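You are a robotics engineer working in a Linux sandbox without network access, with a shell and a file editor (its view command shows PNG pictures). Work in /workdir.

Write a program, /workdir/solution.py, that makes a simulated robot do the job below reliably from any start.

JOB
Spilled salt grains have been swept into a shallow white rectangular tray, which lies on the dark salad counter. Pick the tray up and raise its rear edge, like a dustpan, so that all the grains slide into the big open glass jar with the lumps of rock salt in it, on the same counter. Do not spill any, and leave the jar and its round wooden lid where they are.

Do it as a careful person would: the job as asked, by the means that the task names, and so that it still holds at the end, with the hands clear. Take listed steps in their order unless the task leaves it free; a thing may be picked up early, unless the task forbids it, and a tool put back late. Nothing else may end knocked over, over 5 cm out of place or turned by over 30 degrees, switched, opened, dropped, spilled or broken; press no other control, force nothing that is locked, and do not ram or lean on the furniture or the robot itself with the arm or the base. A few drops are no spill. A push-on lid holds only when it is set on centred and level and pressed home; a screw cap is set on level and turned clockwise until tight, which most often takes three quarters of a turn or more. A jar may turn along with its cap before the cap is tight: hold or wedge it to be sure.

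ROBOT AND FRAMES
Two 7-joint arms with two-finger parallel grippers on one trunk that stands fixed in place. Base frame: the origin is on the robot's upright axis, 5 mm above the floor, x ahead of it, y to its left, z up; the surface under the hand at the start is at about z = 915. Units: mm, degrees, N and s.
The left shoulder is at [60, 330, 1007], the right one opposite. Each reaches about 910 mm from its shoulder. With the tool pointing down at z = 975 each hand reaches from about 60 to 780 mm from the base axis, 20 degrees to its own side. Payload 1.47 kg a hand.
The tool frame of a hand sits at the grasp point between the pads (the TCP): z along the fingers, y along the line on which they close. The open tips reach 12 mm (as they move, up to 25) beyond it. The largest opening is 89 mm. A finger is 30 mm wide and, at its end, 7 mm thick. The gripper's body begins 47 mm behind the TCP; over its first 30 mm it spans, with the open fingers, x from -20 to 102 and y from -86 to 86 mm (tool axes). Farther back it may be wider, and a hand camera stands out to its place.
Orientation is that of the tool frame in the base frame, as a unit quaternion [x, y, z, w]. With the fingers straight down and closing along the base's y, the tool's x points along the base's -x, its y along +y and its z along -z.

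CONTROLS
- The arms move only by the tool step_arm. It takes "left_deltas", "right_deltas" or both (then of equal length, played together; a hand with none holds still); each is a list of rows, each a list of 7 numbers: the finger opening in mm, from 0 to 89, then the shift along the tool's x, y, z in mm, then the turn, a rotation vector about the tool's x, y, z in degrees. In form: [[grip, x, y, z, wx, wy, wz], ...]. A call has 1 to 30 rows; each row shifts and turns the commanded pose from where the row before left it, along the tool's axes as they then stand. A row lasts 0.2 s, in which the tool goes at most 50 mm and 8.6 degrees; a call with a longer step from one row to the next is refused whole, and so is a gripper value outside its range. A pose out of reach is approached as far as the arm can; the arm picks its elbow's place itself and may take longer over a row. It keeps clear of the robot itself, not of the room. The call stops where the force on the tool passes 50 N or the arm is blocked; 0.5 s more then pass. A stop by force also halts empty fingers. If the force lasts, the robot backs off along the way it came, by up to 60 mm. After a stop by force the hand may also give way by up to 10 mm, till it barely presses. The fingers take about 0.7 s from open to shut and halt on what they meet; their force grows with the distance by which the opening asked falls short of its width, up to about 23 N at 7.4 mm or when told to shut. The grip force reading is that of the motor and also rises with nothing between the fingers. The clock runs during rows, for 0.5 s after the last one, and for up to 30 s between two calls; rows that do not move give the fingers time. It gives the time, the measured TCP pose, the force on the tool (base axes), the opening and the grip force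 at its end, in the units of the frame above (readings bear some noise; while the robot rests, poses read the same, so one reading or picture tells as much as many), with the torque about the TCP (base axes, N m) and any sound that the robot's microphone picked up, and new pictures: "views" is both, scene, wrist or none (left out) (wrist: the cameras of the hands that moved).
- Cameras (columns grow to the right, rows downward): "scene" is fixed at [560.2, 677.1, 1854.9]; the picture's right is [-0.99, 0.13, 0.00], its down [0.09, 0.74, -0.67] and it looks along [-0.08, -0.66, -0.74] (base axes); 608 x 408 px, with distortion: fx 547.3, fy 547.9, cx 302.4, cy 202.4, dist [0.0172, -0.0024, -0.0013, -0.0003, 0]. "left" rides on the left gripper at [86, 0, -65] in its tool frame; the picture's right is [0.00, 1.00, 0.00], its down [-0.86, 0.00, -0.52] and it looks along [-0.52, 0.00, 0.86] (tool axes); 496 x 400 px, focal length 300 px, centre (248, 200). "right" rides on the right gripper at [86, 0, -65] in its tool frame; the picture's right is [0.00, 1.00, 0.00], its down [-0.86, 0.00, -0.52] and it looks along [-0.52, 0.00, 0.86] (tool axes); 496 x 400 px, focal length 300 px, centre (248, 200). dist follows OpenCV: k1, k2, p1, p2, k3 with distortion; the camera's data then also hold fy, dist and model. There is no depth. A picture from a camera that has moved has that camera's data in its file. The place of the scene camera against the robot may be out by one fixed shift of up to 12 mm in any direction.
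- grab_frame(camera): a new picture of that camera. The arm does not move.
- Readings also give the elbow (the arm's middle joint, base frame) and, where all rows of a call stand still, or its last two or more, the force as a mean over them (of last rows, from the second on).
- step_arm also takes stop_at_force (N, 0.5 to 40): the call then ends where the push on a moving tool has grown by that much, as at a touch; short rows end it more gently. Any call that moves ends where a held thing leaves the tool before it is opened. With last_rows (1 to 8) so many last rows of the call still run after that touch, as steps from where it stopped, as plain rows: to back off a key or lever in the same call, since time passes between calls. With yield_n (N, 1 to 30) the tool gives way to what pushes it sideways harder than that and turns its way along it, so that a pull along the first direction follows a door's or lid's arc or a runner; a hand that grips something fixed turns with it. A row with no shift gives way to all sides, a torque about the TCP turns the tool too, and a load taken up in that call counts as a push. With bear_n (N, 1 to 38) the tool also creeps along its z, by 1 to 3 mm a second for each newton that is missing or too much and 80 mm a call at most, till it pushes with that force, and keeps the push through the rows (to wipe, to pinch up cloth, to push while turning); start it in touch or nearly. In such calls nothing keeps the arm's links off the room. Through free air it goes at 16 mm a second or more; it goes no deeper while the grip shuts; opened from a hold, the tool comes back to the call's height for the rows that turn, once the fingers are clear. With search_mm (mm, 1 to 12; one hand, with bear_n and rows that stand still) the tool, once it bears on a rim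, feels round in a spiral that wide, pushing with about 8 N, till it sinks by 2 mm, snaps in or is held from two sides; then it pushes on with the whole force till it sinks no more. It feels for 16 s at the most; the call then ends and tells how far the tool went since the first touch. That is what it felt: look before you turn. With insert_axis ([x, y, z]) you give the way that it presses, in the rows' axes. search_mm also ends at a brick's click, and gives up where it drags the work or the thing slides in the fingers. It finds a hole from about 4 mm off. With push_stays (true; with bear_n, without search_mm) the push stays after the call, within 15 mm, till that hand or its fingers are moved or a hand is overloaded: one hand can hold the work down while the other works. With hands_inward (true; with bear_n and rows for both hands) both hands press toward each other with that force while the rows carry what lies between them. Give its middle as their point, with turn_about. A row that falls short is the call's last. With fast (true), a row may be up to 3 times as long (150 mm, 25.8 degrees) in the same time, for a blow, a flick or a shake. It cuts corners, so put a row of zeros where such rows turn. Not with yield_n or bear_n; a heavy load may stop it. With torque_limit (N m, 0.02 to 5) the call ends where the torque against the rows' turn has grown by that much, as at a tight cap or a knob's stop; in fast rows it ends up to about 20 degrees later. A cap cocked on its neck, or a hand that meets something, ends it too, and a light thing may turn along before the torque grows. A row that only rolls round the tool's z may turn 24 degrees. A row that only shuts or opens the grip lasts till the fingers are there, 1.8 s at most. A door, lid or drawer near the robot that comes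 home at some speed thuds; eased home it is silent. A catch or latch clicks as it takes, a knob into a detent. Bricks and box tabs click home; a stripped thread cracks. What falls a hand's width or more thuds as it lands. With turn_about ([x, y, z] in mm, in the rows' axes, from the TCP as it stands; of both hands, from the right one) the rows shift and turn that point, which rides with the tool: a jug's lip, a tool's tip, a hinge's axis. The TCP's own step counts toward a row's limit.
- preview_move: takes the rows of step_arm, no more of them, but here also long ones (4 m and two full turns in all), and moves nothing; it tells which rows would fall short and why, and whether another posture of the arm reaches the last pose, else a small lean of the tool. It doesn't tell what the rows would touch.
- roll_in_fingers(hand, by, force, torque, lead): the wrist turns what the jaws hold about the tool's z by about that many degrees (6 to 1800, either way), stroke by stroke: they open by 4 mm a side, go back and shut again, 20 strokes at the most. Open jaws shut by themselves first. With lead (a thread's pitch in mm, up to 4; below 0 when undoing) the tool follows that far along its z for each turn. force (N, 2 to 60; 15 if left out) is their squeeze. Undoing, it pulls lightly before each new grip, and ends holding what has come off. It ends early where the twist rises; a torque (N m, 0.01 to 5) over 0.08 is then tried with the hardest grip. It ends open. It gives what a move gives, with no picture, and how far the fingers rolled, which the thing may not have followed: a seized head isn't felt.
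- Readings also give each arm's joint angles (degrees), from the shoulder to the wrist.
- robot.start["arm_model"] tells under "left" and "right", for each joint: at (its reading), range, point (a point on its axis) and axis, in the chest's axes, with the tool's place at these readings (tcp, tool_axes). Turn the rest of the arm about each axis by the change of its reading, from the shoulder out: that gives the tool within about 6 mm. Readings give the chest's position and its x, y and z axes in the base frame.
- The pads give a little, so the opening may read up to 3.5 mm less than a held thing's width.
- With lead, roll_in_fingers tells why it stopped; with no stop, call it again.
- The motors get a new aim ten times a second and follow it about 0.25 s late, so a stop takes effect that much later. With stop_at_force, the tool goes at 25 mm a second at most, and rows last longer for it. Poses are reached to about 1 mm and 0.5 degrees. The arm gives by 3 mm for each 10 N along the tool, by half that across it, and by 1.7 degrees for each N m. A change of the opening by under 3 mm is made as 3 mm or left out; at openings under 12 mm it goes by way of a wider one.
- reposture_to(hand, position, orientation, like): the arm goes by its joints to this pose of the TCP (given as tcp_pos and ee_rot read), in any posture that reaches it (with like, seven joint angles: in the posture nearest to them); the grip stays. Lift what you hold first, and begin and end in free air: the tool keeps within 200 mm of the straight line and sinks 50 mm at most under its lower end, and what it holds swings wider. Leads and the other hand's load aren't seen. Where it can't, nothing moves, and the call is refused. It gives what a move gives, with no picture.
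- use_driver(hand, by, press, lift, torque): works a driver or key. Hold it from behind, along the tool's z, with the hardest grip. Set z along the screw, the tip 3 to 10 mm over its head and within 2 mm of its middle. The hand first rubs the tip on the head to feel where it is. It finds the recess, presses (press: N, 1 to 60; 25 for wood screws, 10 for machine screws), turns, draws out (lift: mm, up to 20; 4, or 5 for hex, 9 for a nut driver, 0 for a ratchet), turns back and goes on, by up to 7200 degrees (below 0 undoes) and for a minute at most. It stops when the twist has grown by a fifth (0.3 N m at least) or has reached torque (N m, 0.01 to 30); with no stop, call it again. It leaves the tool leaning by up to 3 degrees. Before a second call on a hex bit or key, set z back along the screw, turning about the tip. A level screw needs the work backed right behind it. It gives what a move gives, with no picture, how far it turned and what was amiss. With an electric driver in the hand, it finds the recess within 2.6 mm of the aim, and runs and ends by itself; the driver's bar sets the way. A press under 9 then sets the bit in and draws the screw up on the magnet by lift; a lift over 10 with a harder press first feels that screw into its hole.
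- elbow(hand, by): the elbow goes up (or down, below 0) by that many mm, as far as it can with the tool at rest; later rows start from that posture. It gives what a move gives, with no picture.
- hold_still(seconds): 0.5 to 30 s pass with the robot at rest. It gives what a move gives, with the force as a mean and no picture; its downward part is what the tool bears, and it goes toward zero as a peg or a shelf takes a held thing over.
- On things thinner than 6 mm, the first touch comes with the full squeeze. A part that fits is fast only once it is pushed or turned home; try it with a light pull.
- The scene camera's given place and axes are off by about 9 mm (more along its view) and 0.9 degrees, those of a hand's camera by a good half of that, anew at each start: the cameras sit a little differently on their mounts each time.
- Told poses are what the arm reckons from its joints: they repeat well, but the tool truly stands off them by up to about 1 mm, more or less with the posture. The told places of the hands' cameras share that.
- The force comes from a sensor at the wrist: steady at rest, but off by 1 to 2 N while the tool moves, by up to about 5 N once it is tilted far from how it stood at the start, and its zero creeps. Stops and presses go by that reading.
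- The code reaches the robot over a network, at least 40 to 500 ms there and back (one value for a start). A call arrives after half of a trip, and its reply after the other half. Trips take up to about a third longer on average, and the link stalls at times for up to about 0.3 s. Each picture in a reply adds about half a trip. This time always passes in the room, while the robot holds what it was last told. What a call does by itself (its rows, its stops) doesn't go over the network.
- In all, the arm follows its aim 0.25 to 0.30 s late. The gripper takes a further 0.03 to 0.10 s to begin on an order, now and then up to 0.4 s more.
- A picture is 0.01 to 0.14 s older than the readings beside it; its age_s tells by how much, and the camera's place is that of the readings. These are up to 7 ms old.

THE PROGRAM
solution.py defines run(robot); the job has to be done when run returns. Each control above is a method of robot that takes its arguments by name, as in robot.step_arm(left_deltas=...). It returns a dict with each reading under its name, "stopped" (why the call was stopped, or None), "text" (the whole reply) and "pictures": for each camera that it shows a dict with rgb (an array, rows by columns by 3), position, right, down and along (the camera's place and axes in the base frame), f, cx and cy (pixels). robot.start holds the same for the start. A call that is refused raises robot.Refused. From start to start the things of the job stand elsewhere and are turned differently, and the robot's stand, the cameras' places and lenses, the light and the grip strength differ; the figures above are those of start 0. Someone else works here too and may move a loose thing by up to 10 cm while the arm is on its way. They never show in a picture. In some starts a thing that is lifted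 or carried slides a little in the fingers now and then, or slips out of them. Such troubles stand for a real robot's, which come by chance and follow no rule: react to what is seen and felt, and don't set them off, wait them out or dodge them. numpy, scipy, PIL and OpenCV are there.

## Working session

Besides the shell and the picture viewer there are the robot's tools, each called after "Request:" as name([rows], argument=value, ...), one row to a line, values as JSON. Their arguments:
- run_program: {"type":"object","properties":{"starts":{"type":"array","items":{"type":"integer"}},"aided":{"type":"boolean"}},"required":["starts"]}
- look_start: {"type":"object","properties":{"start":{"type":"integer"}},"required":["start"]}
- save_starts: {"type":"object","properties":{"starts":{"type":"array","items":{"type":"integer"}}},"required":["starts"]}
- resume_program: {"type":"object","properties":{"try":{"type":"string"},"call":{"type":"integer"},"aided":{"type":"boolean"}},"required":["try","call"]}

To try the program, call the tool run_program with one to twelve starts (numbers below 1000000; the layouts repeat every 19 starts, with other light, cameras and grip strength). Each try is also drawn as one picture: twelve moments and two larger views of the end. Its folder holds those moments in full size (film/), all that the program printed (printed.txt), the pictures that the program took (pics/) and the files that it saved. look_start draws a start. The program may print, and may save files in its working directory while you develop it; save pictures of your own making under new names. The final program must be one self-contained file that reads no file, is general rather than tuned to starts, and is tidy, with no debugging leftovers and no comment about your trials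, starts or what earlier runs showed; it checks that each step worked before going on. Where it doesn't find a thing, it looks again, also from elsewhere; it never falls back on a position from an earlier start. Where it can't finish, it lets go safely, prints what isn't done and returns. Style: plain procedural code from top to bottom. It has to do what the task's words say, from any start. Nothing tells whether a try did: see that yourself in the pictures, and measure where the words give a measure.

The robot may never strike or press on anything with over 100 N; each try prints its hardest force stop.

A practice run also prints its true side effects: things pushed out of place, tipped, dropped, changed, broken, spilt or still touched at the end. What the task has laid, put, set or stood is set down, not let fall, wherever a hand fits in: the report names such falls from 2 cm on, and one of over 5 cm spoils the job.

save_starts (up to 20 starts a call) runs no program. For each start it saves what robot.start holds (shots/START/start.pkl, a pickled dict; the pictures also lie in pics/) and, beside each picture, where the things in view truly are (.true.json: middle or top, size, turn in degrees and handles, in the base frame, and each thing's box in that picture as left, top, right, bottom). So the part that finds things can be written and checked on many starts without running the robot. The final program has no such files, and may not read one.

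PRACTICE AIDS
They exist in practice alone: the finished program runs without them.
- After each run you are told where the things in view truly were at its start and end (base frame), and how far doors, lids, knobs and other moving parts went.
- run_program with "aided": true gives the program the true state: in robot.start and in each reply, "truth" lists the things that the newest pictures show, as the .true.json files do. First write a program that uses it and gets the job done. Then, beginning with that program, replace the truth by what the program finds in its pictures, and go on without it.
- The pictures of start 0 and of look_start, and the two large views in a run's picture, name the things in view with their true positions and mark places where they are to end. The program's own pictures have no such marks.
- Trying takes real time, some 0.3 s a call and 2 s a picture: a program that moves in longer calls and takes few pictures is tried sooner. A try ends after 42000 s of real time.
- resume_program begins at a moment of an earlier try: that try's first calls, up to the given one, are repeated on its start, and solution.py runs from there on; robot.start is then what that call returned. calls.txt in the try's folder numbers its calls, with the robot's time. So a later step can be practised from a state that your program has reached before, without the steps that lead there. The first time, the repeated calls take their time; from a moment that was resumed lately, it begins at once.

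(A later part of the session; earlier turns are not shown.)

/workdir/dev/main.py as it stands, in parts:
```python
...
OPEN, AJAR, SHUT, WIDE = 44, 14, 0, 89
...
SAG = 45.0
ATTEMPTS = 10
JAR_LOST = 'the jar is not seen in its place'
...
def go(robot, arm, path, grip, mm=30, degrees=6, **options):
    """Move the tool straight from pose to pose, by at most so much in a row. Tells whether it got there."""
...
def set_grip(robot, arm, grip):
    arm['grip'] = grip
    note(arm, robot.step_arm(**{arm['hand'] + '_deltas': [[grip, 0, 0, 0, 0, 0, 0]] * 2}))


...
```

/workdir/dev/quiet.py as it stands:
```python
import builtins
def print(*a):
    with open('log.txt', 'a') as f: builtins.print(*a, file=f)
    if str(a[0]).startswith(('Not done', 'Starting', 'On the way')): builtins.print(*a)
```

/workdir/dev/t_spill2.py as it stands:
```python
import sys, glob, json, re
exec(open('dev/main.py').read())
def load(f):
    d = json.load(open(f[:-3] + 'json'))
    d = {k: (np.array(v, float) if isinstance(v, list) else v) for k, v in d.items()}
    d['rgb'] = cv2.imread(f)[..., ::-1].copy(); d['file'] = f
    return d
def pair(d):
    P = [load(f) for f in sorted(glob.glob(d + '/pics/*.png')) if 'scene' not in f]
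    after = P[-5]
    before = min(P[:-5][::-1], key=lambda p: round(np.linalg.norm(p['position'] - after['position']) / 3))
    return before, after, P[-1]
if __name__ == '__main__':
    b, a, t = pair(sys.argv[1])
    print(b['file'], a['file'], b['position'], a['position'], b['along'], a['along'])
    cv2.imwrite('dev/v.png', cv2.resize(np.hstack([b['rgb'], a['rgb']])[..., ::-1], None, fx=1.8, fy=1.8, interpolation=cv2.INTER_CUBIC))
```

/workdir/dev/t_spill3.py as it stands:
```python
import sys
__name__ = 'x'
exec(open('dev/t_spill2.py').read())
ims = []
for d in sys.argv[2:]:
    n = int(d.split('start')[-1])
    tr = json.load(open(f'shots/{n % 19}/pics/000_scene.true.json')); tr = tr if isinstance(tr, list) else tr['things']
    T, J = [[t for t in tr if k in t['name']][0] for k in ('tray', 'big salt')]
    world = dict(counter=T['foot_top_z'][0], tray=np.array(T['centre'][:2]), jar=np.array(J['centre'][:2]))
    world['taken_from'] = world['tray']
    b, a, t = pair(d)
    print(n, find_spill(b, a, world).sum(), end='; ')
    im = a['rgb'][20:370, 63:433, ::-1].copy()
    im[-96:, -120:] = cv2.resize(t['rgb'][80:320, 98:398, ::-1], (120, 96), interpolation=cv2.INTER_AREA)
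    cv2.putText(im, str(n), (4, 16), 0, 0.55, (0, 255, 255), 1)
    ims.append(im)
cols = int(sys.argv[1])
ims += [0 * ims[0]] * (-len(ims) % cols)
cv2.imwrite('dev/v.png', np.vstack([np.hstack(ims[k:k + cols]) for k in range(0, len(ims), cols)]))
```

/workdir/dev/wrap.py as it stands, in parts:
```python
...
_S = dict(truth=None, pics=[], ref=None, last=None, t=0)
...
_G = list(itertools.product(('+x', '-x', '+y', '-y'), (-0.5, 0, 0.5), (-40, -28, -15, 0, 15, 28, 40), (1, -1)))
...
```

```bash
cd /workdir && cat > dev/probe1.py <<'E'
import numpy as np
from scipy.spatial.transform import Rotation as Rot
def run(robot):
    s = robot.start
    p, R = np.array(s['left_tcp_pos']), Rot.from_quat(s['left_ee_rot']).as_matrix()
    r = robot.grab_frame(camera='left')
    T = [t for t in r.get('truth', []) if 'tray' in t['name']][0]
    print(s['time_s'], p, s['left_ee_rot'], 'w', s['left_grip_width'], s['left_grip_force'], 'in tool', (R.T @ (T['centre'] - p)).round(1), 'g in tool', -R[2].round(2), T, s['left_wrist_force'], s['left_moment'])
E
cp dev/probe1.py solution.py
```

```text
(no output)
```

Request:
resume_program(try="055_start3838", call=32, aided=true)

```text
start 3838: the program ran to its end; ended at 52 s after 1 calls; force stops 0; side effects: pan is still touched; picture: runs/058_start3838/film.png
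truly, at the start (base frame, mm): shallow salad tray middle [765.0, 84.0, 929.0], turned -127.0 degrees; big salt jar middle [428.0, 94.0, 1002.0], turned 174.0 degrees; rock salt lump middle [375.0, 100.0, 948.0], turned 174.0 degrees; rock salt lump middle [418.0, 146.0, 948.0], turned 14.0 degrees; rock salt lump middle [406.0, 46.0, 948.0], turned -136.0 degrees; rock salt lump middle [428.0, 95.0, 948.0], turned 64.0 degrees; rock salt lump middle [474.0, 120.0, 948.0], turned -36.0 degrees; rock salt lump middle [467.0, 59.0, 948.0], turned -86.0 degrees
truly, at the end (base frame, mm): shallow salad tray middle [764.0, 83.0, 929.0], turned -128.0 degrees; big salt jar middle [428.0, 94.0, 1002.0], turned 174.0 degrees; rock salt lump middle [474.0, 120.0, 948.0], turned -36.0 degrees; rock salt lump middle [467.0, 59.0, 948.0], turned -86.0 degrees; rock salt lump middle [428.0, 95.0, 948.0], turned 64.0 degrees; rock salt lump middle [418.0, 146.0, 948.0], turned 14.0 degrees; rock salt lump middle [406.0, 46.0, 948.0], turned -136.0 degrees; rock salt lump middle [375.0, 100.0, 948.0], turned 174.0 degrees; wooden jar lid middle [467.0, -233.0, 936.0], turned 94.0 degrees
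51.9 [698.3 135.2 945. ] [0.893, 0.436, 0.049, 0.1] w 2.9 25.0 in tool [-0.8 78.3 34.2] g in tool [-0.   -0.22  0.98] {'name': 'shallow salad tray', 'centre': [764.0, 83.0, 929.0], 'size': [220.0, 170.0, 28.0], 'yaw': -128.0, 'tilt': 0, 'foot_top_z': [915.0, 943.0]} [-0.6, -0.2, 0.0] [0.06, 0.05, 0.06]
```

Request:
resume_program(try="055_start3838", call=33, aided=true)

```text
start 3838: the program ran to its end; ended at 54 s after 1 calls; force stops 0; side effects: pan is still touched; picture: runs/059_start3838/film.png
truly, at the start (base frame, mm): shallow salad tray middle [765.0, 84.0, 929.0], turned -127.0 degrees; big salt jar middle [428.0, 94.0, 1002.0], turned 174.0 degrees; rock salt lump middle [375.0, 100.0, 948.0], turned 174.0 degrees; rock salt lump middle [418.0, 146.0, 948.0], turned 14.0 degrees; rock salt lump middle [406.0, 46.0, 948.0], turned -136.0 degrees; rock salt lump middle [428.0, 95.0, 948.0], turned 64.0 degrees; rock salt lump middle [474.0, 120.0, 948.0], turned -36.0 degrees; rock salt lump middle [467.0, 59.0, 948.0], turned -86.0 degrees
truly, at the end (base frame, mm): shallow salad tray middle [764.0, 84.0, 989.0], turned -128.0 degrees; big salt jar middle [428.0, 94.0, 1002.0], turned 174.0 degrees; rock salt lump middle [474.0, 120.0, 948.0], turned -36.0 degrees; rock salt lump middle [467.0, 59.0, 948.0], turned -86.0 degrees; rock salt lump middle [428.0, 95.0, 948.0], turned 64.0 degrees; rock salt lump middle [418.0, 146.0, 948.0], turned 14.0 degrees; rock salt lump middle [406.0, 46.0, 948.0], turned -136.0 degrees; rock salt lump middle [375.0, 100.0, 948.0], turned 174.0 degrees; wooden jar lid middle [467.0, -233.0, 936.0], turned 94.0 degrees
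53.7 [ 697.7  135.9 1004.2] [0.892, 0.436, 0.051, 0.103] w 2.9 25.3 in tool [-0.3 78.5 34. ] g in tool [-0.   -0.23  0.97] {'name': 'shallow salad tray', 'centre': [764.0, 84.0, 989.0], 'size': [220.0, 170.0, 28.0], 'yaw': -128.0, 'tilt': 1, 'foot_top_z': [974.0, 1004.0]} [-0.4, -0.2, -2.1] [0.08, 0.03, 0.03]
```

Request:
resume_program(try="055_start3838", call=36, aided=true)

```text
start 3838: the program ran to its end; ended at 59 s after 1 calls; force stops 0; side effects: pan is still touched; picture: runs/060_start3838/film.png
truly, at the start (base frame, mm): shallow salad tray middle [765.0, 84.0, 929.0], turned -127.0 degrees; big salt jar middle [428.0, 94.0, 1002.0], turned 174.0 degrees; rock salt lump middle [375.0, 100.0, 948.0], turned 174.0 degrees; rock salt lump middle [418.0, 146.0, 948.0], turned 14.0 degrees; rock salt lump middle [406.0, 46.0, 948.0], turned -136.0 degrees; rock salt lump middle [428.0, 95.0, 948.0], turned 64.0 degrees; rock salt lump middle [474.0, 120.0, 948.0], turned -36.0 degrees; rock salt lump middle [467.0, 59.0, 948.0], turned -86.0 degrees
truly, at the end (base frame, mm): shallow salad tray middle [582.0, 61.0, 1243.0], turned -121.0 degrees; big salt jar middle [428.0, 94.0, 1002.0], turned 174.0 degrees; rock salt lump middle [474.0, 120.0, 948.0], turned -36.0 degrees; rock salt lump middle [467.0, 59.0, 948.0], turned -86.0 degrees; rock salt lump middle [428.0, 95.0, 948.0], turned 64.0 degrees; rock salt lump middle [418.0, 146.0, 948.0], turned 14.0 degrees; rock salt lump middle [406.0, 46.0, 948.0], turned -136.0 degrees; rock salt lump middle [375.0, 100.0, 948.0], turned 174.0 degrees
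58.6 [ 508.6  105.1 1242.6] [0.856, 0.467, 0.178, 0.133] w 2.9 25.2 in tool [-0.5 78.7 33.8] g in tool [-0.18 -0.39  0.9 ] {'name': 'shallow salad tray', 'centre': [582.0, 61.0, 1243.0], 'size': [220.0, 170.0, 28.0], 'yaw': -121.0, 'tilt': 15, 'foot_top_z': [1193.0, 1292.0]} [-0.3, -0.4, -1.8] [0.08, 0.08, 0.03]
```

Request:
resume_program(try="055_start3838", call=39, aided=true)

```text
start 3838: the program ran to its end; ended at 63 s after 1 calls; force stops 0; side effects: pan is still touched; picture: runs/061_start3838/film.png
truly, at the start (base frame, mm): shallow salad tray middle [765.0, 84.0, 929.0], turned -127.0 degrees; big salt jar middle [428.0, 94.0, 1002.0], turned 174.0 degrees; rock salt lump middle [375.0, 100.0, 948.0], turned 174.0 degrees; rock salt lump middle [418.0, 146.0, 948.0], turned 14.0 degrees; rock salt lump middle [406.0, 46.0, 948.0], turned -136.0 degrees; rock salt lump middle [428.0, 95.0, 948.0], turned 64.0 degrees; rock salt lump middle [474.0, 120.0, 948.0], turned -36.0 degrees; rock salt lump middle [467.0, 59.0, 948.0], turned -86.0 degrees
truly, at the end (base frame, mm): shallow salad tray middle [314.0, 24.0, 1198.0], turned -111.0 degrees; big salt jar middle [428.0, 94.0, 1002.0], turned 174.0 degrees; rock salt lump middle [375.0, 100.0, 948.0], turned 174.0 degrees; rock salt lump middle [406.0, 46.0, 948.0], turned -136.0 degrees; rock salt lump middle [428.0, 95.0, 948.0], turned 64.0 degrees; rock salt lump middle [418.0, 146.0, 948.0], turned 14.0 degrees; rock salt lump middle [467.0, 59.0, 948.0], turned -86.0 degrees; rock salt lump middle [474.0, 120.0, 948.0], turned -36.0 degrees
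63.3 [ 241.9   59.9 1235.8] [0.819, 0.566, -0.063, 0.07] w 2.9 25.4 in tool [-0.7 78.4 42.1] g in tool [ 0.18 -0.04  0.98] {'name': 'shallow salad tray', 'centre': [314.0, 24.0, 1198.0], 'size': [220.0, 170.0, 28.0], 'yaw': -111.0, 'tilt': 16, 'foot_top_z': [1146.0, 1251.0]} [0.1, -0.1, -1.6] [0.04, 0.11, 0.01]
```

```bash
cd /workdir && cp dev/main.py solution.py; python3 - <<'E'
import cv2, glob, numpy as np
ims=[cv2.imread(sorted(glob.glob(f'runs/0{k}_start3838/pics/*left.png'))[-1]) for k in (58,59,60,61)]
cv2.imwrite('dev/v.png',cv2.resize(np.vstack([np.hstack(ims[:2]),np.hstack(ims[2:])]),None,fx=1.5,fy=1.5,interpolation=cv2.INTER_CUBIC))
E
```

```text
(no output)
```

View /workdir/dev/v.png

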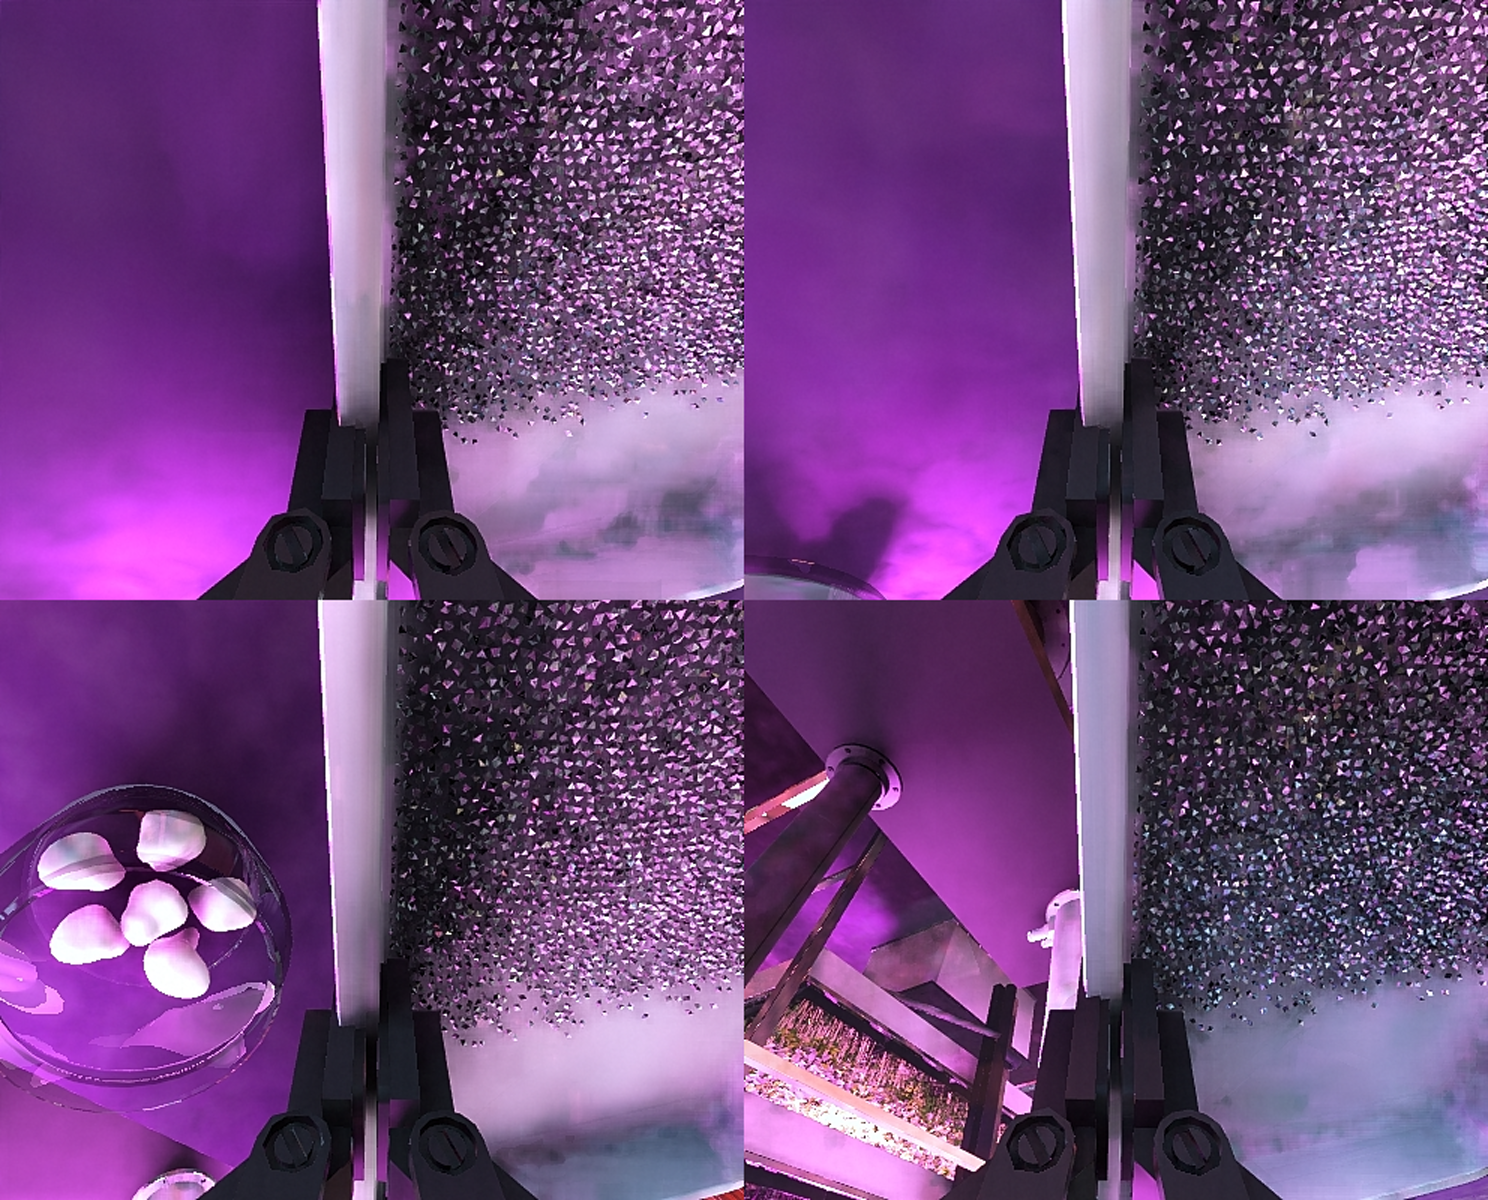

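```bash
cd /workdir && cat > dev/probe2.py <<'E'
import numpy as np
from scipy.spatial.transform import Rotation as Rot
def run(robot):
    for k in range(14):
        s = robot.hold_still(seconds=0.5)
        p, R = np.array(s['left_tcp_pos']), Rot.from_quat(s['left_ee_rot']).as_matrix()
        r = robot.grab_frame(camera='left')
        T = [t for t in r.get('truth', []) if 'tray' in t['name']]
        if not T or s['left_grip_width'] < 1: print('lost', s['time_s']); break
        T = T[0]
        print(s['time_s'], 'w', s['left_grip_width'], 'in tool', (R.T @ (T['centre'] - p)).round(1), T['tilt'], T['centre'])
E
cp dev/probe2.py solution.py; python3 - <<'E'
import cv2, glob, numpy as np
a=cv2.imread('runs/055_start3838/pics/047_scene.png'); b=cv2.imread(sorted(glob.glob('runs/057_start3838/pics/*scene.png'))[-1])
cv2.imwrite('dev/v.png',cv2.resize(np.hstack([a[120:260,100:280],b[120:260,100:280]]),None,fx=4,fy=4,interpolation=cv2.INTER_CUBIC))
E
```

```text
(no output)
```

Request:
resume_program(try="057_start3838", call=39, aided=true)

```text
start 3838: the program ran to its end; ended at 80 s after 28 calls; force stops 0; side effects: pan is still touched; picture: runs/062_start3838/film.png
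truly, at the start (base frame, mm): shallow salad tray middle [765.0, 84.0, 929.0], turned -127.0 degrees; big salt jar middle [428.0, 94.0, 1002.0], turned 174.0 degrees; rock salt lump middle [375.0, 100.0, 948.0], turned 174.0 degrees; rock salt lump middle [418.0, 146.0, 948.0], turned 14.0 degrees; rock salt lump middle [406.0, 46.0, 948.0], turned -136.0 degrees; rock salt lump middle [428.0, 95.0, 948.0], turned 64.0 degrees; rock salt lump middle [474.0, 120.0, 948.0], turned -36.0 degrees; rock salt lump middle [467.0, 59.0, 948.0], turned -86.0 degrees
truly, at the end (base frame, mm): shallow salad tray middle [314.0, 24.0, 1201.0], turned -111.0 degrees; big salt jar middle [428.0, 94.0, 1002.0], turned 174.0 degrees; rock salt lump middle [375.0, 100.0, 948.0], turned 174.0 degrees; rock salt lump middle [406.0, 46.0, 948.0], turned -136.0 degrees; rock salt lump middle [428.0, 95.0, 948.0], turned 64.0 degrees; rock salt lump middle [418.0, 146.0, 948.0], turned 14.0 degrees; rock salt lump middle [467.0, 59.0, 948.0], turned -86.0 degrees; rock salt lump middle [474.0, 120.0, 948.0], turned -36.0 degrees
64.4 w 2.9 in tool [-1.3 78.5 39.3] 16 [314.0, 24.0, 1201.0]
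65.6 w 2.9 in tool [-1.3 78.5 39.3] 16 [314.0, 24.0, 1201.0]
66.8 w 2.9 in tool [-1.3 78.5 39.3] 16 [314.0, 24.0, 1201.0]
68.0 w 2.9 in tool [-1.3 78.5 39.3] 16 [314.0, 24.0, 1201.0]
69.2 w 2.9 in tool [-1.3 78.5 39.3] 16 [314.0, 24.0, 1201.0]
70.4 w 2.9 in tool [-1.3 78.5 39.3] 16 [314.0, 24.0, 1201.0]
71.6 w 2.9 in tool [-1.3 78.5 39.3] 16 [314.0, 24.0, 1201.0]
72.8 w 2.9 in tool [-1.3 78.5 39.3] 16 [314.0, 24.0, 1201.0]
74.0 w 2.9 in tool [-1.3 78.5 39.3] 16 [314.0, 24.0, 1201.0]
75.2 w 2.9 in tool [-1.3 78.5 39.3] 16 [314.0, 24.0, 1201.0]
76.4 w 2.9 in tool [-1.3 78.5 39.3] 16 [314.0, 24.0, 1201.0]
77.6 w 2.9 in tool [-1.3 78.5 39.3] 16 [314.0, 24.0, 1201.0]
78.8 w 2.9 in tool [-1.3 78.5 39.3] 16 [314.0, 24.0, 1201.0]
80.0 w 2.9 in tool [-1.3 78.5 39.3] 16 [314.0, 24.0, 1201.0]
```

```bash
cd /workdir && cp dev/main.py solution.py
```

```text
(no output)
```

View /workdir/dev/v.png

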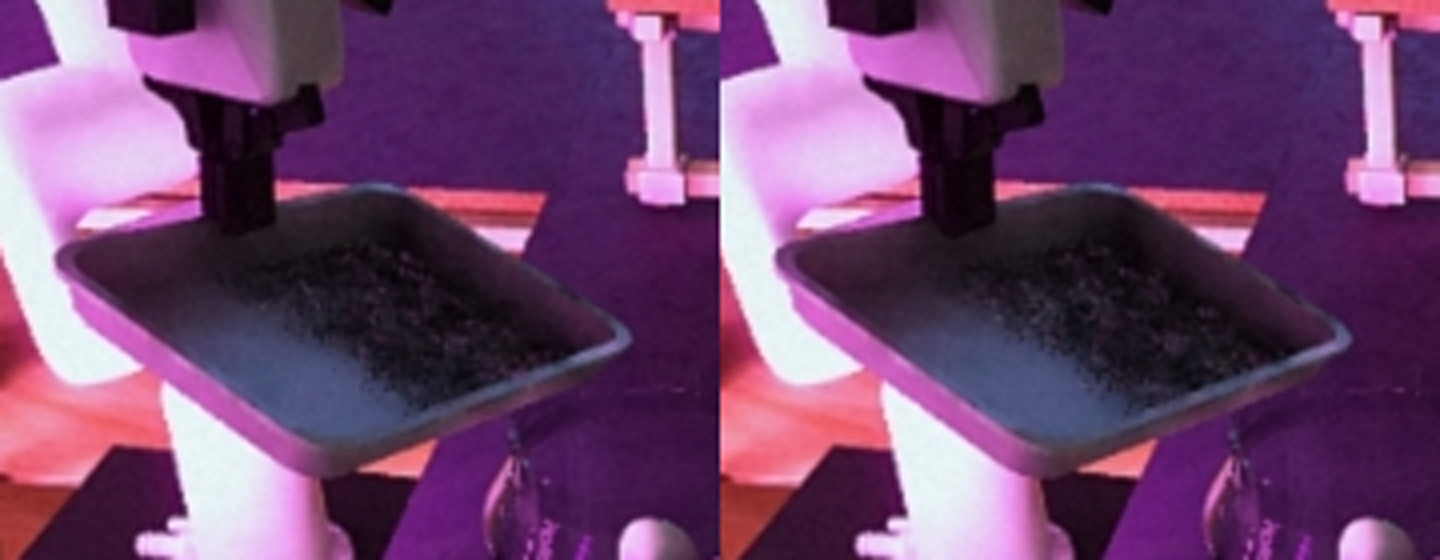

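```bash
cd /workdir && cat > dev/shallow.py <<'E'

def pinch(robot, arm, plan):
    p, R = plan['p'], plan['R']
    set_grip(robot, arm, AJAR)
    go(robot, arm, [(p + 2 * R[:, 2], R)], AJAR, mm=1.5, stop_at_force=3)
    d = DEPTHS[int(robot.start['pictures']['scene']['rgb'].sum()) % len(DEPTHS)]
    go(robot, arm, [(arm['pose'][0] - (2 + d) * R[:, 2], R)], AJAR)
    set_grip(robot, arm, SHUT)
    print('slide SHALLOW', d, (R.T @ (arm['pose'][0] - p)).round(1), _G[plan['grasp']])
    _S['tag'] = 'shut'; robot.grab_frame(camera=arm['hand'])
DEPTHS = (10, 12, 14, 16)
E
cat dev/main.py dev/wrap.py dev/shallow.py dev/quiet.py | sed 's/^ATTEMPTS = 10/ATTEMPTS = 1/; s/sweep = grid(AREA_CENTRE, 0, (200, 300), 200).*/sweep = []/' > solution.py
```

```text
(no output)
```

Request:
run_program(starts=[0,19,38,76,114,1900], aided=true)

```text
start 0: the program ran to its end; ended at 133 s after 74 calls; force stops 0; side effects: none; picture: runs/063_start0/film.png
truly, at the start (base frame, mm): shallow salad tray middle [765.0, 84.0, 929.0], turned -127.0 degrees; big salt jar middle [428.0, 94.0, 1002.0], turned 174.0 degrees; rock salt lump middle [375.0, 100.0, 948.0], turned 174.0 degrees; rock salt lump middle [418.0, 146.0, 948.0], turned 14.0 degrees; rock salt lump middle [428.0, 95.0, 948.0], turned 64.0 degrees; rock salt lump middle [406.0, 46.0, 948.0], turned -136.0 degrees; rock salt lump middle [474.0, 120.0, 948.0], turned -36.0 degrees; rock salt lump middle [467.0, 59.0, 948.0], turned -86.0 degrees
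truly, at the end (base frame, mm): shallow salad tray middle [768.0, 81.0, 929.0], turned -128.0 degrees; big salt jar middle [428.0, 94.0, 1002.0], turned 174.0 degrees; rock salt lump middle [474.0, 120.0, 948.0], turned -36.0 degrees; rock salt lump middle [467.0, 59.0, 948.0], turned -86.0 degrees; rock salt lump middle [428.0, 95.0, 948.0], turned 64.0 degrees; rock salt lump middle [418.0, 146.0, 948.0], turned 14.0 degrees; rock salt lump middle [406.0, 46.0, 948.0], turned -136.0 degrees; rock salt lump middle [375.0, 100.0, 948.0], turned 174.0 degrees

start 19: the program ran to its end; ended at 139 s after 71 calls; force stops 0; side effects: none; picture: runs/063_start19/film.png
truly, at the start (base frame, mm): shallow salad tray middle [765.0, 84.0, 929.0], turned -127.0 degrees; big salt jar middle [428.0, 95.0, 1002.0], turned 174.0 degrees; wooden jar lid middle [467.0, -233.0, 936.0], turned 94.0 degrees; rock salt lump middle [375.0, 100.0, 948.0], turned 174.0 degrees; rock salt lump middle [418.0, 146.0, 948.0], turned 14.0 degrees; rock salt lump middle [428.0, 95.0, 948.0], turned 64.0 degrees; rock salt lump middle [406.0, 46.0, 948.0], turned -136.0 degrees; rock salt lump middle [474.0, 120.0, 948.0], turned -36.0 degrees
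truly, at the end (base frame, mm): shallow salad tray middle [769.0, 80.0, 929.0], turned -127.0 degrees; big salt jar middle [428.0, 95.0, 1002.0], turned 174.0 degrees; rock salt lump middle [474.0, 120.0, 948.0], turned -36.0 degrees; rock salt lump middle [467.0, 59.0, 948.0], turned -86.0 degrees; rock salt lump middle [428.0, 95.0, 948.0], turned 64.0 degrees; rock salt lump middle [418.0, 146.0, 948.0], turned 14.0 degrees; rock salt lump middle [406.0, 46.0, 948.0], turned -136.0 degrees; rock salt lump middle [375.0, 100.0, 948.0], turned 174.0 degrees

start 38: the program ran to its end; ended at 114 s after 60 calls; force stops 0; side effects: none; picture: runs/063_start38/film.png
truly, at the start (base frame, mm): shallow salad tray middle [765.0, 84.0, 929.0], turned -127.0 degrees; big salt jar middle [428.0, 94.0, 1002.0], turned 174.0 degrees; rock salt lump middle [375.0, 100.0, 948.0], turned 174.0 degrees; rock salt lump middle [418.0, 146.0, 948.0], turned 14.0 degrees; rock salt lump middle [406.0, 46.0, 948.0], turned -136.0 degrees; rock salt lump middle [428.0, 95.0, 948.0], turned 64.0 degrees; rock salt lump middle [474.0, 120.0, 948.0], turned -36.0 degrees; rock salt lump middle [467.0, 59.0, 948.0], turned -86.0 degrees
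truly, at the end (base frame, mm): shallow salad tray middle [770.0, 81.0, 929.0], turned -128.0 degrees; big salt jar middle [428.0, 94.0, 1002.0], turned 174.0 degrees; rock salt lump middle [474.0, 120.0, 948.0], turned -36.0 degrees; rock salt lump middle [467.0, 59.0, 948.0], turned -86.0 degrees; rock salt lump middle [428.0, 95.0, 948.0], turned 64.0 degrees; rock salt lump middle [418.0, 146.0, 948.0], turned 14.0 degrees; rock salt lump middle [406.0, 46.0, 948.0], turned -136.0 degrees; rock salt lump middle [375.0, 100.0, 948.0], turned 174.0 degrees
Starting over: the tray has turned in the fingers
Not done: the tray has turned in the fingers

start 76: the program ran to its end; ended at 132 s after 75 calls; force stops 0; side effects: none; picture: runs/063_start76/film.png
truly, at the start (base frame, mm): shallow salad tray middle [765.0, 84.0, 929.0], turned -127.0 degrees; big salt jar middle [428.0, 95.0, 1002.0], turned 174.0 degrees; wooden jar lid middle [467.0, -233.0, 936.0], turned 94.0 degrees; rock salt lump middle [375.0, 100.0, 948.0], turned 174.0 degrees; rock salt lump middle [418.0, 146.0, 948.0], turned 14.0 degrees; rock salt lump middle [428.0, 95.0, 948.0], turned 64.0 degrees; rock salt lump middle [406.0, 46.0, 948.0], turned -136.0 degrees; rock salt lump middle [474.0, 120.0, 948.0], turned -36.0 degrees
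truly, at the end (base frame, mm): shallow salad tray middle [769.0, 81.0, 929.0], turned -128.0 degrees; big salt jar middle [428.0, 95.0, 1002.0], turned 174.0 degrees; rock salt lump middle [474.0, 120.0, 948.0], turned -36.0 degrees; rock salt lump middle [467.0, 59.0, 948.0], turned -86.0 degrees; rock salt lump middle [428.0, 95.0, 948.0], turned 64.0 degrees; rock salt lump middle [418.0, 146.0, 948.0], turned 14.0 degrees; rock salt lump middle [406.0, 46.0, 948.0], turned -136.0 degrees; rock salt lump middle [375.0, 100.0, 948.0], turned 174.0 degrees

start 114: the program ran to its end; ended at 77 s after 39 calls; force stops 0; side effects: none; picture: runs/063_start114/film.png
truly, at the start (base frame, mm): shallow salad tray middle [765.0, 84.0, 929.0], turned -127.0 degrees; big salt jar middle [428.0, 94.0, 1002.0], turned 174.0 degrees; rock salt lump middle [375.0, 100.0, 948.0], turned 174.0 degrees; rock salt lump middle [418.0, 146.0, 948.0], turned 14.0 degrees; rock salt lump middle [406.0, 46.0, 948.0], turned -136.0 degrees; rock salt lump middle [428.0, 95.0, 948.0], turned 64.0 degrees
truly, at the end (base frame, mm): shallow salad tray middle [765.0, 84.0, 929.0], turned -127.0 degrees; big salt jar middle [428.0, 94.0, 1002.0], turned 174.0 degrees; rock salt lump middle [474.0, 120.0, 948.0], turned -36.0 degrees; rock salt lump middle [467.0, 59.0, 948.0], turned -86.0 degrees; rock salt lump middle [428.0, 95.0, 948.0], turned 64.0 degrees; rock salt lump middle [418.0, 146.0, 948.0], turned 14.0 degrees; rock salt lump middle [406.0, 46.0, 948.0], turned -136.0 degrees; rock salt lump middle [375.0, 100.0, 948.0], turned 174.0 degrees
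Starting over: the tray slipped out of the fingers
Not done: the tray slipped out of the fingers

start 1900: the program ran to its end; ended at 115 s after 67 calls; force stops 0; side effects: none; picture: runs/063_start1900/film.png
truly, at the start (base frame, mm): shallow salad tray middle [765.0, 84.0, 929.0], turned -127.0 degrees; big salt jar middle [428.0, 94.0, 1002.0], turned 174.0 degrees; rock salt lump middle [375.0, 100.0, 948.0], turned 174.0 degrees; rock salt lump middle [418.0, 146.0, 948.0], turned 14.0 degrees; rock salt lump middle [406.0, 46.0, 948.0], turned -136.0 degrees; rock salt lump middle [428.0, 95.0, 948.0], turned 64.0 degrees; rock salt lump middle [467.0, 59.0, 948.0], turned -86.0 degrees; rock salt lump middle [474.0, 120.0, 948.0], turned -36.0 degrees
truly, at the end (base frame, mm): shallow salad tray middle [609.0, 71.0, 929.0], turned -93.0 degrees; big salt jar middle [428.0, 94.0, 1002.0], turned 174.0 degrees; rock salt lump middle [474.0, 120.0, 948.0], turned -36.0 degrees; rock salt lump middle [467.0, 59.0, 948.0], turned -86.0 degrees; rock salt lump middle [428.0, 95.0, 948.0], turned 64.0 degrees; rock salt lump middle [418.0, 146.0, 948.0], turned 14.0 degrees; rock salt lump middle [406.0, 46.0, 948.0], turned -136.0 degrees; rock salt lump middle [375.0, 100.0, 948.0], turned 174.0 degrees; wooden jar lid middle [467.0, -233.0, 936.0], turned 94.0 degrees
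On the way back, the tray slipped out of the fingers
```

```bash
cd /workdir && cp dev/main.py solution.py; for d in runs/063_*; do echo == $d; grep -E "slide|shut|spill|STOP|TRUE" $d/log.txt | cut -c1-160; done
```

```text
== runs/063_start0
  shut w 2.6 20.5
slide SHALLOW 14 [  0.6  -0.1 -14.4] ('+y', 0, 0, 1)
  slide t 57.6 [0. 0. 3.] tilt 2 0 h 88 w 3.3
  slide t 80.6 [0. 0. 0.] tilt 75 75 h 382 w 2.6
spill 3
== runs/063_start114
  shut w 2.9 25.4
slide SHALLOW 16 [ -0.   -0.  -15.1] ('+y', 0, 0, -1)
  STOP 67.7 stopped in row 5 (left hand): the held thing left the tool; the commanded pose is now the 
  slide t 67.7 [  1. -14.  45.] tilt 0 0 h 90 w 0.0
== runs/063_start19
  shut w 2.8 25.6
slide SHALLOW 14 [ -0.1   0.1 -13.7] ('+y', 0, 0, 1)
spill 3
== runs/063_start1900
  shut w 2.8 25.6
slide SHALLOW 12 [  0.3  -0.1 -12.8] ('+y', 0, 0, 1)
  slide t 59.3 [0. 0. 5.] tilt 13 15 h 322 w 3.2
  slide t 82.7 [ 1. -0.  2.] tilt 104 104 h 369 w 2.8
  STOP 95.8 stopped in row 30 (left hand): the held thing left the tool; the commanded pose is now the
  slide t 95.8 [-20.  25. 255.] tilt 36 15 h 353 w 0.0
spill 11
== runs/063_start38
  shut w 2.9 17.8
slide SHALLOW 16 [ -0.6  -0.8 -16.4] ('+y', 0, 0, -1)
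  slide t 68.6 [ -1. -10.  21.] tilt 16 0 h 88 w 4.3
  slide t 75.5 [ -1. -25.  37.] tilt 22 15 h 326 w 5.5
  slide t 87.8 [ -1. -12.  24.] tilt 17 0 h 92 w 4.1
  slide t 93.8 [-1. -0.  2.] tilt 0 0 h 46 w 2.9
== runs/063_start76
  shut w 2.7 25.8
slide SHALLOW 16 [ -0.3   0.5 -20. ] ('+y', 0, 0, -1)
  slide t 56.4 [ 0. -1.  2.] tilt 2 0 h 86 w 3.1
  slide t 87.2 [-0. -0. -1.] tilt 103 104 h 367 w 2.7
  slide t 105.3 [ 0. -2.  3.] tilt 1 0 h 88 w 3.1
spill 1
```

```bash
cd /workdir && python3 - <<'E'
import glob, re, numpy as np
n=0
for f in sorted(glob.glob('runs/*/log.txt')):
    if f.split('/')[1][:3] in ('063',): continue
    prev=np.zeros(3); out=[]; plan=''
    for l in open(f):
        if l.startswith('plan') and '(' in l: last=l
        if 'shut w' in l: prev=np.zeros(3); n+=1; out.append('|'+l.split()[-1])
        m=re.match(r'\s*slide t ([\d.]+) \[(.*)\] tilt (\d+) (\d+) h (\d+) w ([\d.]+)',l)
        if m:
            c=np.array(m[2].split(),float)
            if np.linalg.norm(c)-np.linalg.norm(prev)>9.5: out.append(f"{(c-prev).astype(int).tolist()} t{m[3]}/{m[4]} h{m[5]} w{m[6]};")
            prev=c
    if any(';' in o for o in out): print(f.split('/')[1],' '.join(out)[:260])
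print(n, len(glob.glob('runs/*/log.txt')))
E
```

```text
018_start86 |25.4 [-18, -1, 1] t12/6 h314 w3.0;
023_start1909 |19.8 [-9, 0, 6] t15/1 h93 w2.8;
023_start89 |25.9 [-22, -8, 40] t0/0 h81 w0.0; |25.0 [-10, 0, 4] t39/47 h359 w3.2; [-8, 3, 5] t0/0 h56 w0.0;
023_start90 |25.5 [-14, 12, 56] t0/1 h90 w0.0; |25.3
023_start91 |25.5 |25.0 [-38, 8, 47] t0/1 h92 w0.0; |24.7 [-42, 12, 45] t0/1 h92 w0.0; |25.3
049_start3806 |24.2 |24.4 [11, -14, 50] t0/3 h85 w0.0;
049_start86 |25.2 |25.1 [-43, -37, 25] t0/2 h88 w0.0;
052_start3814 |22.3 [-12, 0, 14] t37/46 h338 w3.0;
052_start3816 |25.2 [-65, 55, -4] t0/0 h96 w0.0;
052_start3820 |25.2 |25.3 [-13, 2, 11] t8/0 h71 w3.2;
053_start3826 |25.3 [-13, -11, 59] t0/1 h92 w0.0; |25.5 [-19, -14, 56] t0/1 h91 w0.0; |25.6 [-16, -11, 54] t0/0 h87 w0.0; |25.3
62 51
```

```bash
cd /workdir && cp dev/main.py solution.py && cmp solution.py runs/055_start3830/solution.py && echo identical
```

```text
identical
```

Request:
run_program(starts=[3840,3841,3842,3843,3844,3845,3846,3847,3848,3857])

```text
start 3840: the program ran to its end; ended at 158 s after 94 calls; force stops 0; side effects: none; picture: runs/064_start3840/film.png
truly, at the start (base frame, mm): shallow salad tray middle [777.0, 149.0, 932.0], turned -56.0 degrees; big salt jar middle [393.0, -132.0, 1006.0], turned 41.0 degrees; rock salt lump middle [340.0, -136.0, 951.0], turned 141.0 degrees; rock salt lump middle [372.0, -83.0, 951.0], turned 91.0 degrees; rock salt lump middle [393.0, -133.0, 951.0], turned -69.0 degrees; rock salt lump middle [380.0, -183.0, 951.0], turned -169.0 degrees; rock salt lump middle [433.0, -97.0, 951.0], turned 41.0 degrees; rock salt lump middle [437.0, -159.0, 951.0], turned -119.0 degrees
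truly, at the end (base frame, mm): shallow salad tray middle [774.0, 162.0, 932.0], turned -57.0 degrees; big salt jar middle [393.0, -132.0, 1006.0], turned 41.0 degrees
Starting over: the tray slipped out of the fingers
The grains are in the jar, and the empty tray lies on the counter.
The tray fell with the grains in it, so some of them may have jumped out onto the counter.

start 3841: the program ran to its end; ended at 131 s after 71 calls; force stops 0; side effects: none; picture: runs/064_start3841/film.png
truly, at the start (base frame, mm): shallow salad tray middle [781.0, 37.0, 933.0], turned -172.0 degrees; big salt jar middle [524.0, 82.0, 1006.0], turned 101.0 degrees
truly, at the end (base frame, mm): shallow salad tray middle [781.0, 38.0, 933.0], turned -172.0 degrees; big salt jar middle [524.0, 82.0, 1006.0], turned 101.0 degrees; rock salt lump middle [562.0, 46.0, 952.0], turned -109.0 degrees; rock salt lump middle [570.0, 106.0, 952.0], turned -59.0 degrees; rock salt lump middle [525.0, 82.0, 952.0], turned -9.0 degrees; rock salt lump middle [501.0, 35.0, 952.0], turned -159.0 degrees; rock salt lump middle [515.0, 134.0, 952.0], turned 101.0 degrees; rock salt lump middle [472.0, 89.0, 952.0], turned 151.0 degrees; wooden jar lid middle [509.0, -248.0, 940.0], turned 86.0 degrees
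The grains are in the jar, and the empty tray lies on the counter.

start 3842: the program ran to its end; ended at 188 s after 94 calls; force stops 0; side effects: none; picture: runs/064_start3842/film.png
truly, at the start (base frame, mm): shallow salad tray middle [694.0, 247.0, 936.0], turned 137.0 degrees; big salt jar middle [540.0, -8.0, 1009.0], turned 6.0 degrees; wooden jar lid middle [359.0, -432.0, 943.0], turned 92.0 degrees; rock salt lump middle [501.0, -42.0, 955.0], turned 156.0 degrees
truly, at the end (base frame, mm): shallow salad tray middle [692.0, 244.0, 936.0], turned 140.0 degrees; big salt jar middle [540.0, -8.0, 1009.0], turned 6.0 degrees; rock salt lump middle [551.0, 44.0, 955.0], turned 56.0 degrees; rock salt lump middle [593.0, -2.0, 955.0], turned 6.0 degrees; rock salt lump middle [494.0, 19.0, 955.0], turned 106.0 degrees; rock salt lump middle [540.0, -9.0, 955.0], turned -104.0 degrees; rock salt lump middle [560.0, -55.0, 955.0], turned -154.0 degrees; wooden jar lid middle [359.0, -432.0, 943.0], turned 92.0 degrees; rock salt lump middle [501.0, -42.0, 955.0], turned 156.0 degrees
Starting over: the tray slipped out of the fingers
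The grains are in the jar, and the empty tray lies on the counter.
The tray fell with the grains in it, so some of them may have jumped out onto the counter.

start 3843: the program ran to its end; ended at 138 s after 71 calls; force stops 0; side effects: none; picture: runs/064_start3843/film.png
truly, at the start (base frame, mm): shallow salad tray middle [761.0, 356.0, 934.0], turned 174.0 degrees; big salt jar middle [413.0, 114.0, 1008.0], turned -18.0 degrees; wooden jar lid middle [546.0, -333.0, 941.0], turned 96.0 degrees; rock salt lump middle [383.0, 157.0, 953.0], turned 82.0 degrees; rock salt lump middle [363.0, 98.0, 953.0], turned 132.0 degrees; rock salt lump middle [413.0, 113.0, 953.0], turned -128.0 degrees; rock salt lump middle [445.0, 156.0, 953.0], turned 32.0 degrees
truly, at the end (base frame, mm): shallow salad tray middle [761.0, 354.0, 934.0], turned 174.0 degrees; big salt jar middle [413.0, 114.0, 1008.0], turned -18.0 degrees; rock salt lump middle [445.0, 156.0, 953.0], turned 32.0 degrees; rock salt lump middle [464.0, 97.0, 953.0], turned -18.0 degrees
The grains are in the jar, and the empty tray lies on the counter.

start 3844: the program ran to its end; ended at 137 s after 70 calls; force stops 0; side effects: none; picture: runs/064_start3844/film.png
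truly, at the start (base frame, mm): shallow salad tray middle [670.0, 228.0, 927.0], turned 46.0 degrees; big salt jar middle [389.0, 160.0, 1001.0], turned 0.0 degrees; wooden jar lid middle [330.0, -426.0, 934.0], turned 91.0 degrees; rock salt lump middle [346.0, 188.0, 946.0], turned 99.0 degrees; rock salt lump middle [350.0, 126.0, 946.0], turned 150.0 degrees; rock salt lump middle [389.0, 161.0, 946.0], turned -111.0 degrees; rock salt lump middle [404.0, 212.0, 946.0], turned 49.0 degrees; rock salt lump middle [403.0, 112.0, 946.0], turned -161.0 degrees
truly, at the end (base frame, mm): shallow salad tray middle [671.0, 223.0, 927.0], turned 46.0 degrees; big salt jar middle [389.0, 160.0, 1001.0], turned 0.0 degrees; rock salt lump middle [441.0, 162.0, 946.0], turned -1.0 degrees; rock salt lump middle [404.0, 212.0, 946.0], turned 49.0 degrees; rock salt lump middle [389.0, 161.0, 946.0], turned -111.0 degrees; rock salt lump middle [403.0, 112.0, 946.0], turned -161.0 degrees; rock salt lump middle [346.0, 188.0, 946.0], turned 99.0 degrees; rock salt lump middle [350.0, 126.0, 946.0], turned 150.0 degrees; wooden jar lid middle [330.0, -426.0, 934.0], turned 91.0 degrees
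The grains are in the jar, and the empty tray lies on the counter.

start 3845: the program ran to its end; ended at 126 s after 71 calls; force stops 0; side effects: none; picture: runs/064_start3845/film.png
truly, at the start (base frame, mm): shallow salad tray middle [736.0, 161.0, 925.0], turned 43.0 degrees; big salt jar middle [439.0, -124.0, 999.0], turned -63.0 degrees; rock salt lump middle [393.0, -100.0, 944.0], turned 87.0 degrees; rock salt lump middle [402.0, -161.0, 944.0], turned 137.0 degrees; rock salt lump middle [438.0, -125.0, 944.0], turned -173.0 degrees; rock salt lump middle [448.0, -72.0, 944.0], turned 37.0 degrees; rock salt lump middle [463.0, -172.0, 944.0], turned -63.0 degrees; rock salt lump middle [492.0, -116.0, 944.0], turned -13.0 degrees
truly, at the end (base frame, mm): shallow salad tray middle [735.0, 158.0, 925.0], turned 44.0 degrees; big salt jar middle [439.0, -124.0, 999.0], turned -63.0 degrees; wooden jar lid middle [364.0, -422.0, 932.0], turned 87.0 degrees; rock salt lump middle [448.0, -72.0, 944.0], turned 37.0 degrees; rock salt lump middle [492.0, -116.0, 944.0], turned -13.0 degrees
The grains are in the jar, and the empty tray lies on the counter.

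start 3846: the program ran to its end; ended at 185 s after 109 calls; force stops 0; side effects: none; picture: runs/064_start3846/film.png
truly, at the start (base frame, mm): shallow salad tray middle [433.0, -122.0, 925.0], turned 11.0 degrees; big salt jar middle [820.0, 100.0, 999.0], turned -129.0 degrees
truly, at the end (base frame, mm): shallow salad tray middle [433.0, -125.0, 925.0], turned 12.0 degrees; big salt jar middle [820.0, 100.0, 999.0], turned -129.0 degrees; menu stand middle [412.0, -801.0, 1187.0], turned -89.0 degrees
Starting over: the jar is not seen in its place
The grains are in the jar, and the empty tray lies on the counter.

start 3847: the program ran to its end; ended at 151 s after 70 calls; force stops 0; side effects: none; picture: runs/064_start3847/film.png
truly, at the start (base frame, mm): shallow salad tray middle [508.0, -219.0, 940.0], turned 103.0 degrees; big salt jar middle [876.0, -233.0, 1013.0], turned 59.0 degrees
truly, at the end (base frame, mm): shallow salad tray middle [509.0, -217.0, 940.0], turned 103.0 degrees; big salt jar middle [876.0, -233.0, 1013.0], turned 59.0 degrees; rock salt lump middle [827.0, -253.0, 959.0], turned 159.0 degrees; rock salt lump middle [842.0, -193.0, 959.0], turned 109.0 degrees
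The grains are in the jar, and the empty tray lies on the counter.

start 3848: the program ran to its end; ended at 139 s after 71 calls; force stops 0; side effects: none; picture: runs/064_start3848/film.png
truly, at the start (base frame, mm): shallow salad tray middle [549.0, -32.0, 939.0], turned 122.0 degrees; big salt jar middle [869.0, -26.0, 1013.0], turned -14.0 degrees
truly, at the end (base frame, mm): shallow salad tray middle [548.0, -32.0, 939.0], turned 122.0 degrees; big salt jar middle [869.0, -26.0, 1013.0], turned -14.0 degrees; rock salt lump middle [820.0, -45.0, 958.0], turned 136.0 degrees; rock salt lump middle [835.0, 15.0, 958.0], turned 86.0 degrees; rock salt lump middle [868.0, -27.0, 958.0], turned -124.0 degrees; rock salt lump middle [871.0, -78.0, 958.0], turned -174.0 degrees
The grains are in the jar, and the empty tray lies on the counter.

start 3857: the program ran to its end; ended at 143 s after 71 calls; force stops 0; side effects: none; picture: runs/064_start3857/film.png
truly, at the start (base frame, mm): shallow salad tray middle [765.0, 84.0, 929.0], turned -127.0 degrees; big salt jar middle [428.0, 94.0, 1002.0], turned 174.0 degrees; rock salt lump middle [375.0, 100.0, 948.0], turned 174.0 degrees; rock salt lump middle [406.0, 46.0, 948.0], turned -136.0 degrees; rock salt lump middle [418.0, 146.0, 948.0], turned 14.0 degrees; rock salt lump middle [428.0, 95.0, 948.0], turned 64.0 degrees; rock salt lump middle [467.0, 59.0, 948.0], turned -86.0 degrees; rock salt lump middle [474.0, 120.0, 948.0], turned -36.0 degrees
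truly, at the end (base frame, mm): shallow salad tray middle [764.0, 84.0, 929.0], turned -128.0 degrees; big salt jar middle [428.0, 94.0, 1002.0], turned 174.0 degrees; rock salt lump middle [474.0, 120.0, 948.0], turned -36.0 degrees; rock salt lump middle [467.0, 59.0, 948.0], turned -86.0 degrees; rock salt lump middle [428.0, 95.0, 948.0], turned 64.0 degrees; rock salt lump middle [418.0, 146.0, 948.0], turned 14.0 degrees; rock salt lump middle [406.0, 46.0, 948.0], turned -136.0 degrees; rock salt lump middle [375.0, 100.0, 948.0], turned 174.0 degrees
The grains are in the jar, and the empty tray lies on the counter.
```

```bash
cd /workdir && python3 dev/t_spill3.py 4 runs/064_*
```

```text
3840 0; 3841 3; 3842 0; 3843 0; 3844 4; 3845 1; 3846 1; 3847 5; 3848 1; 3857 1; 
```

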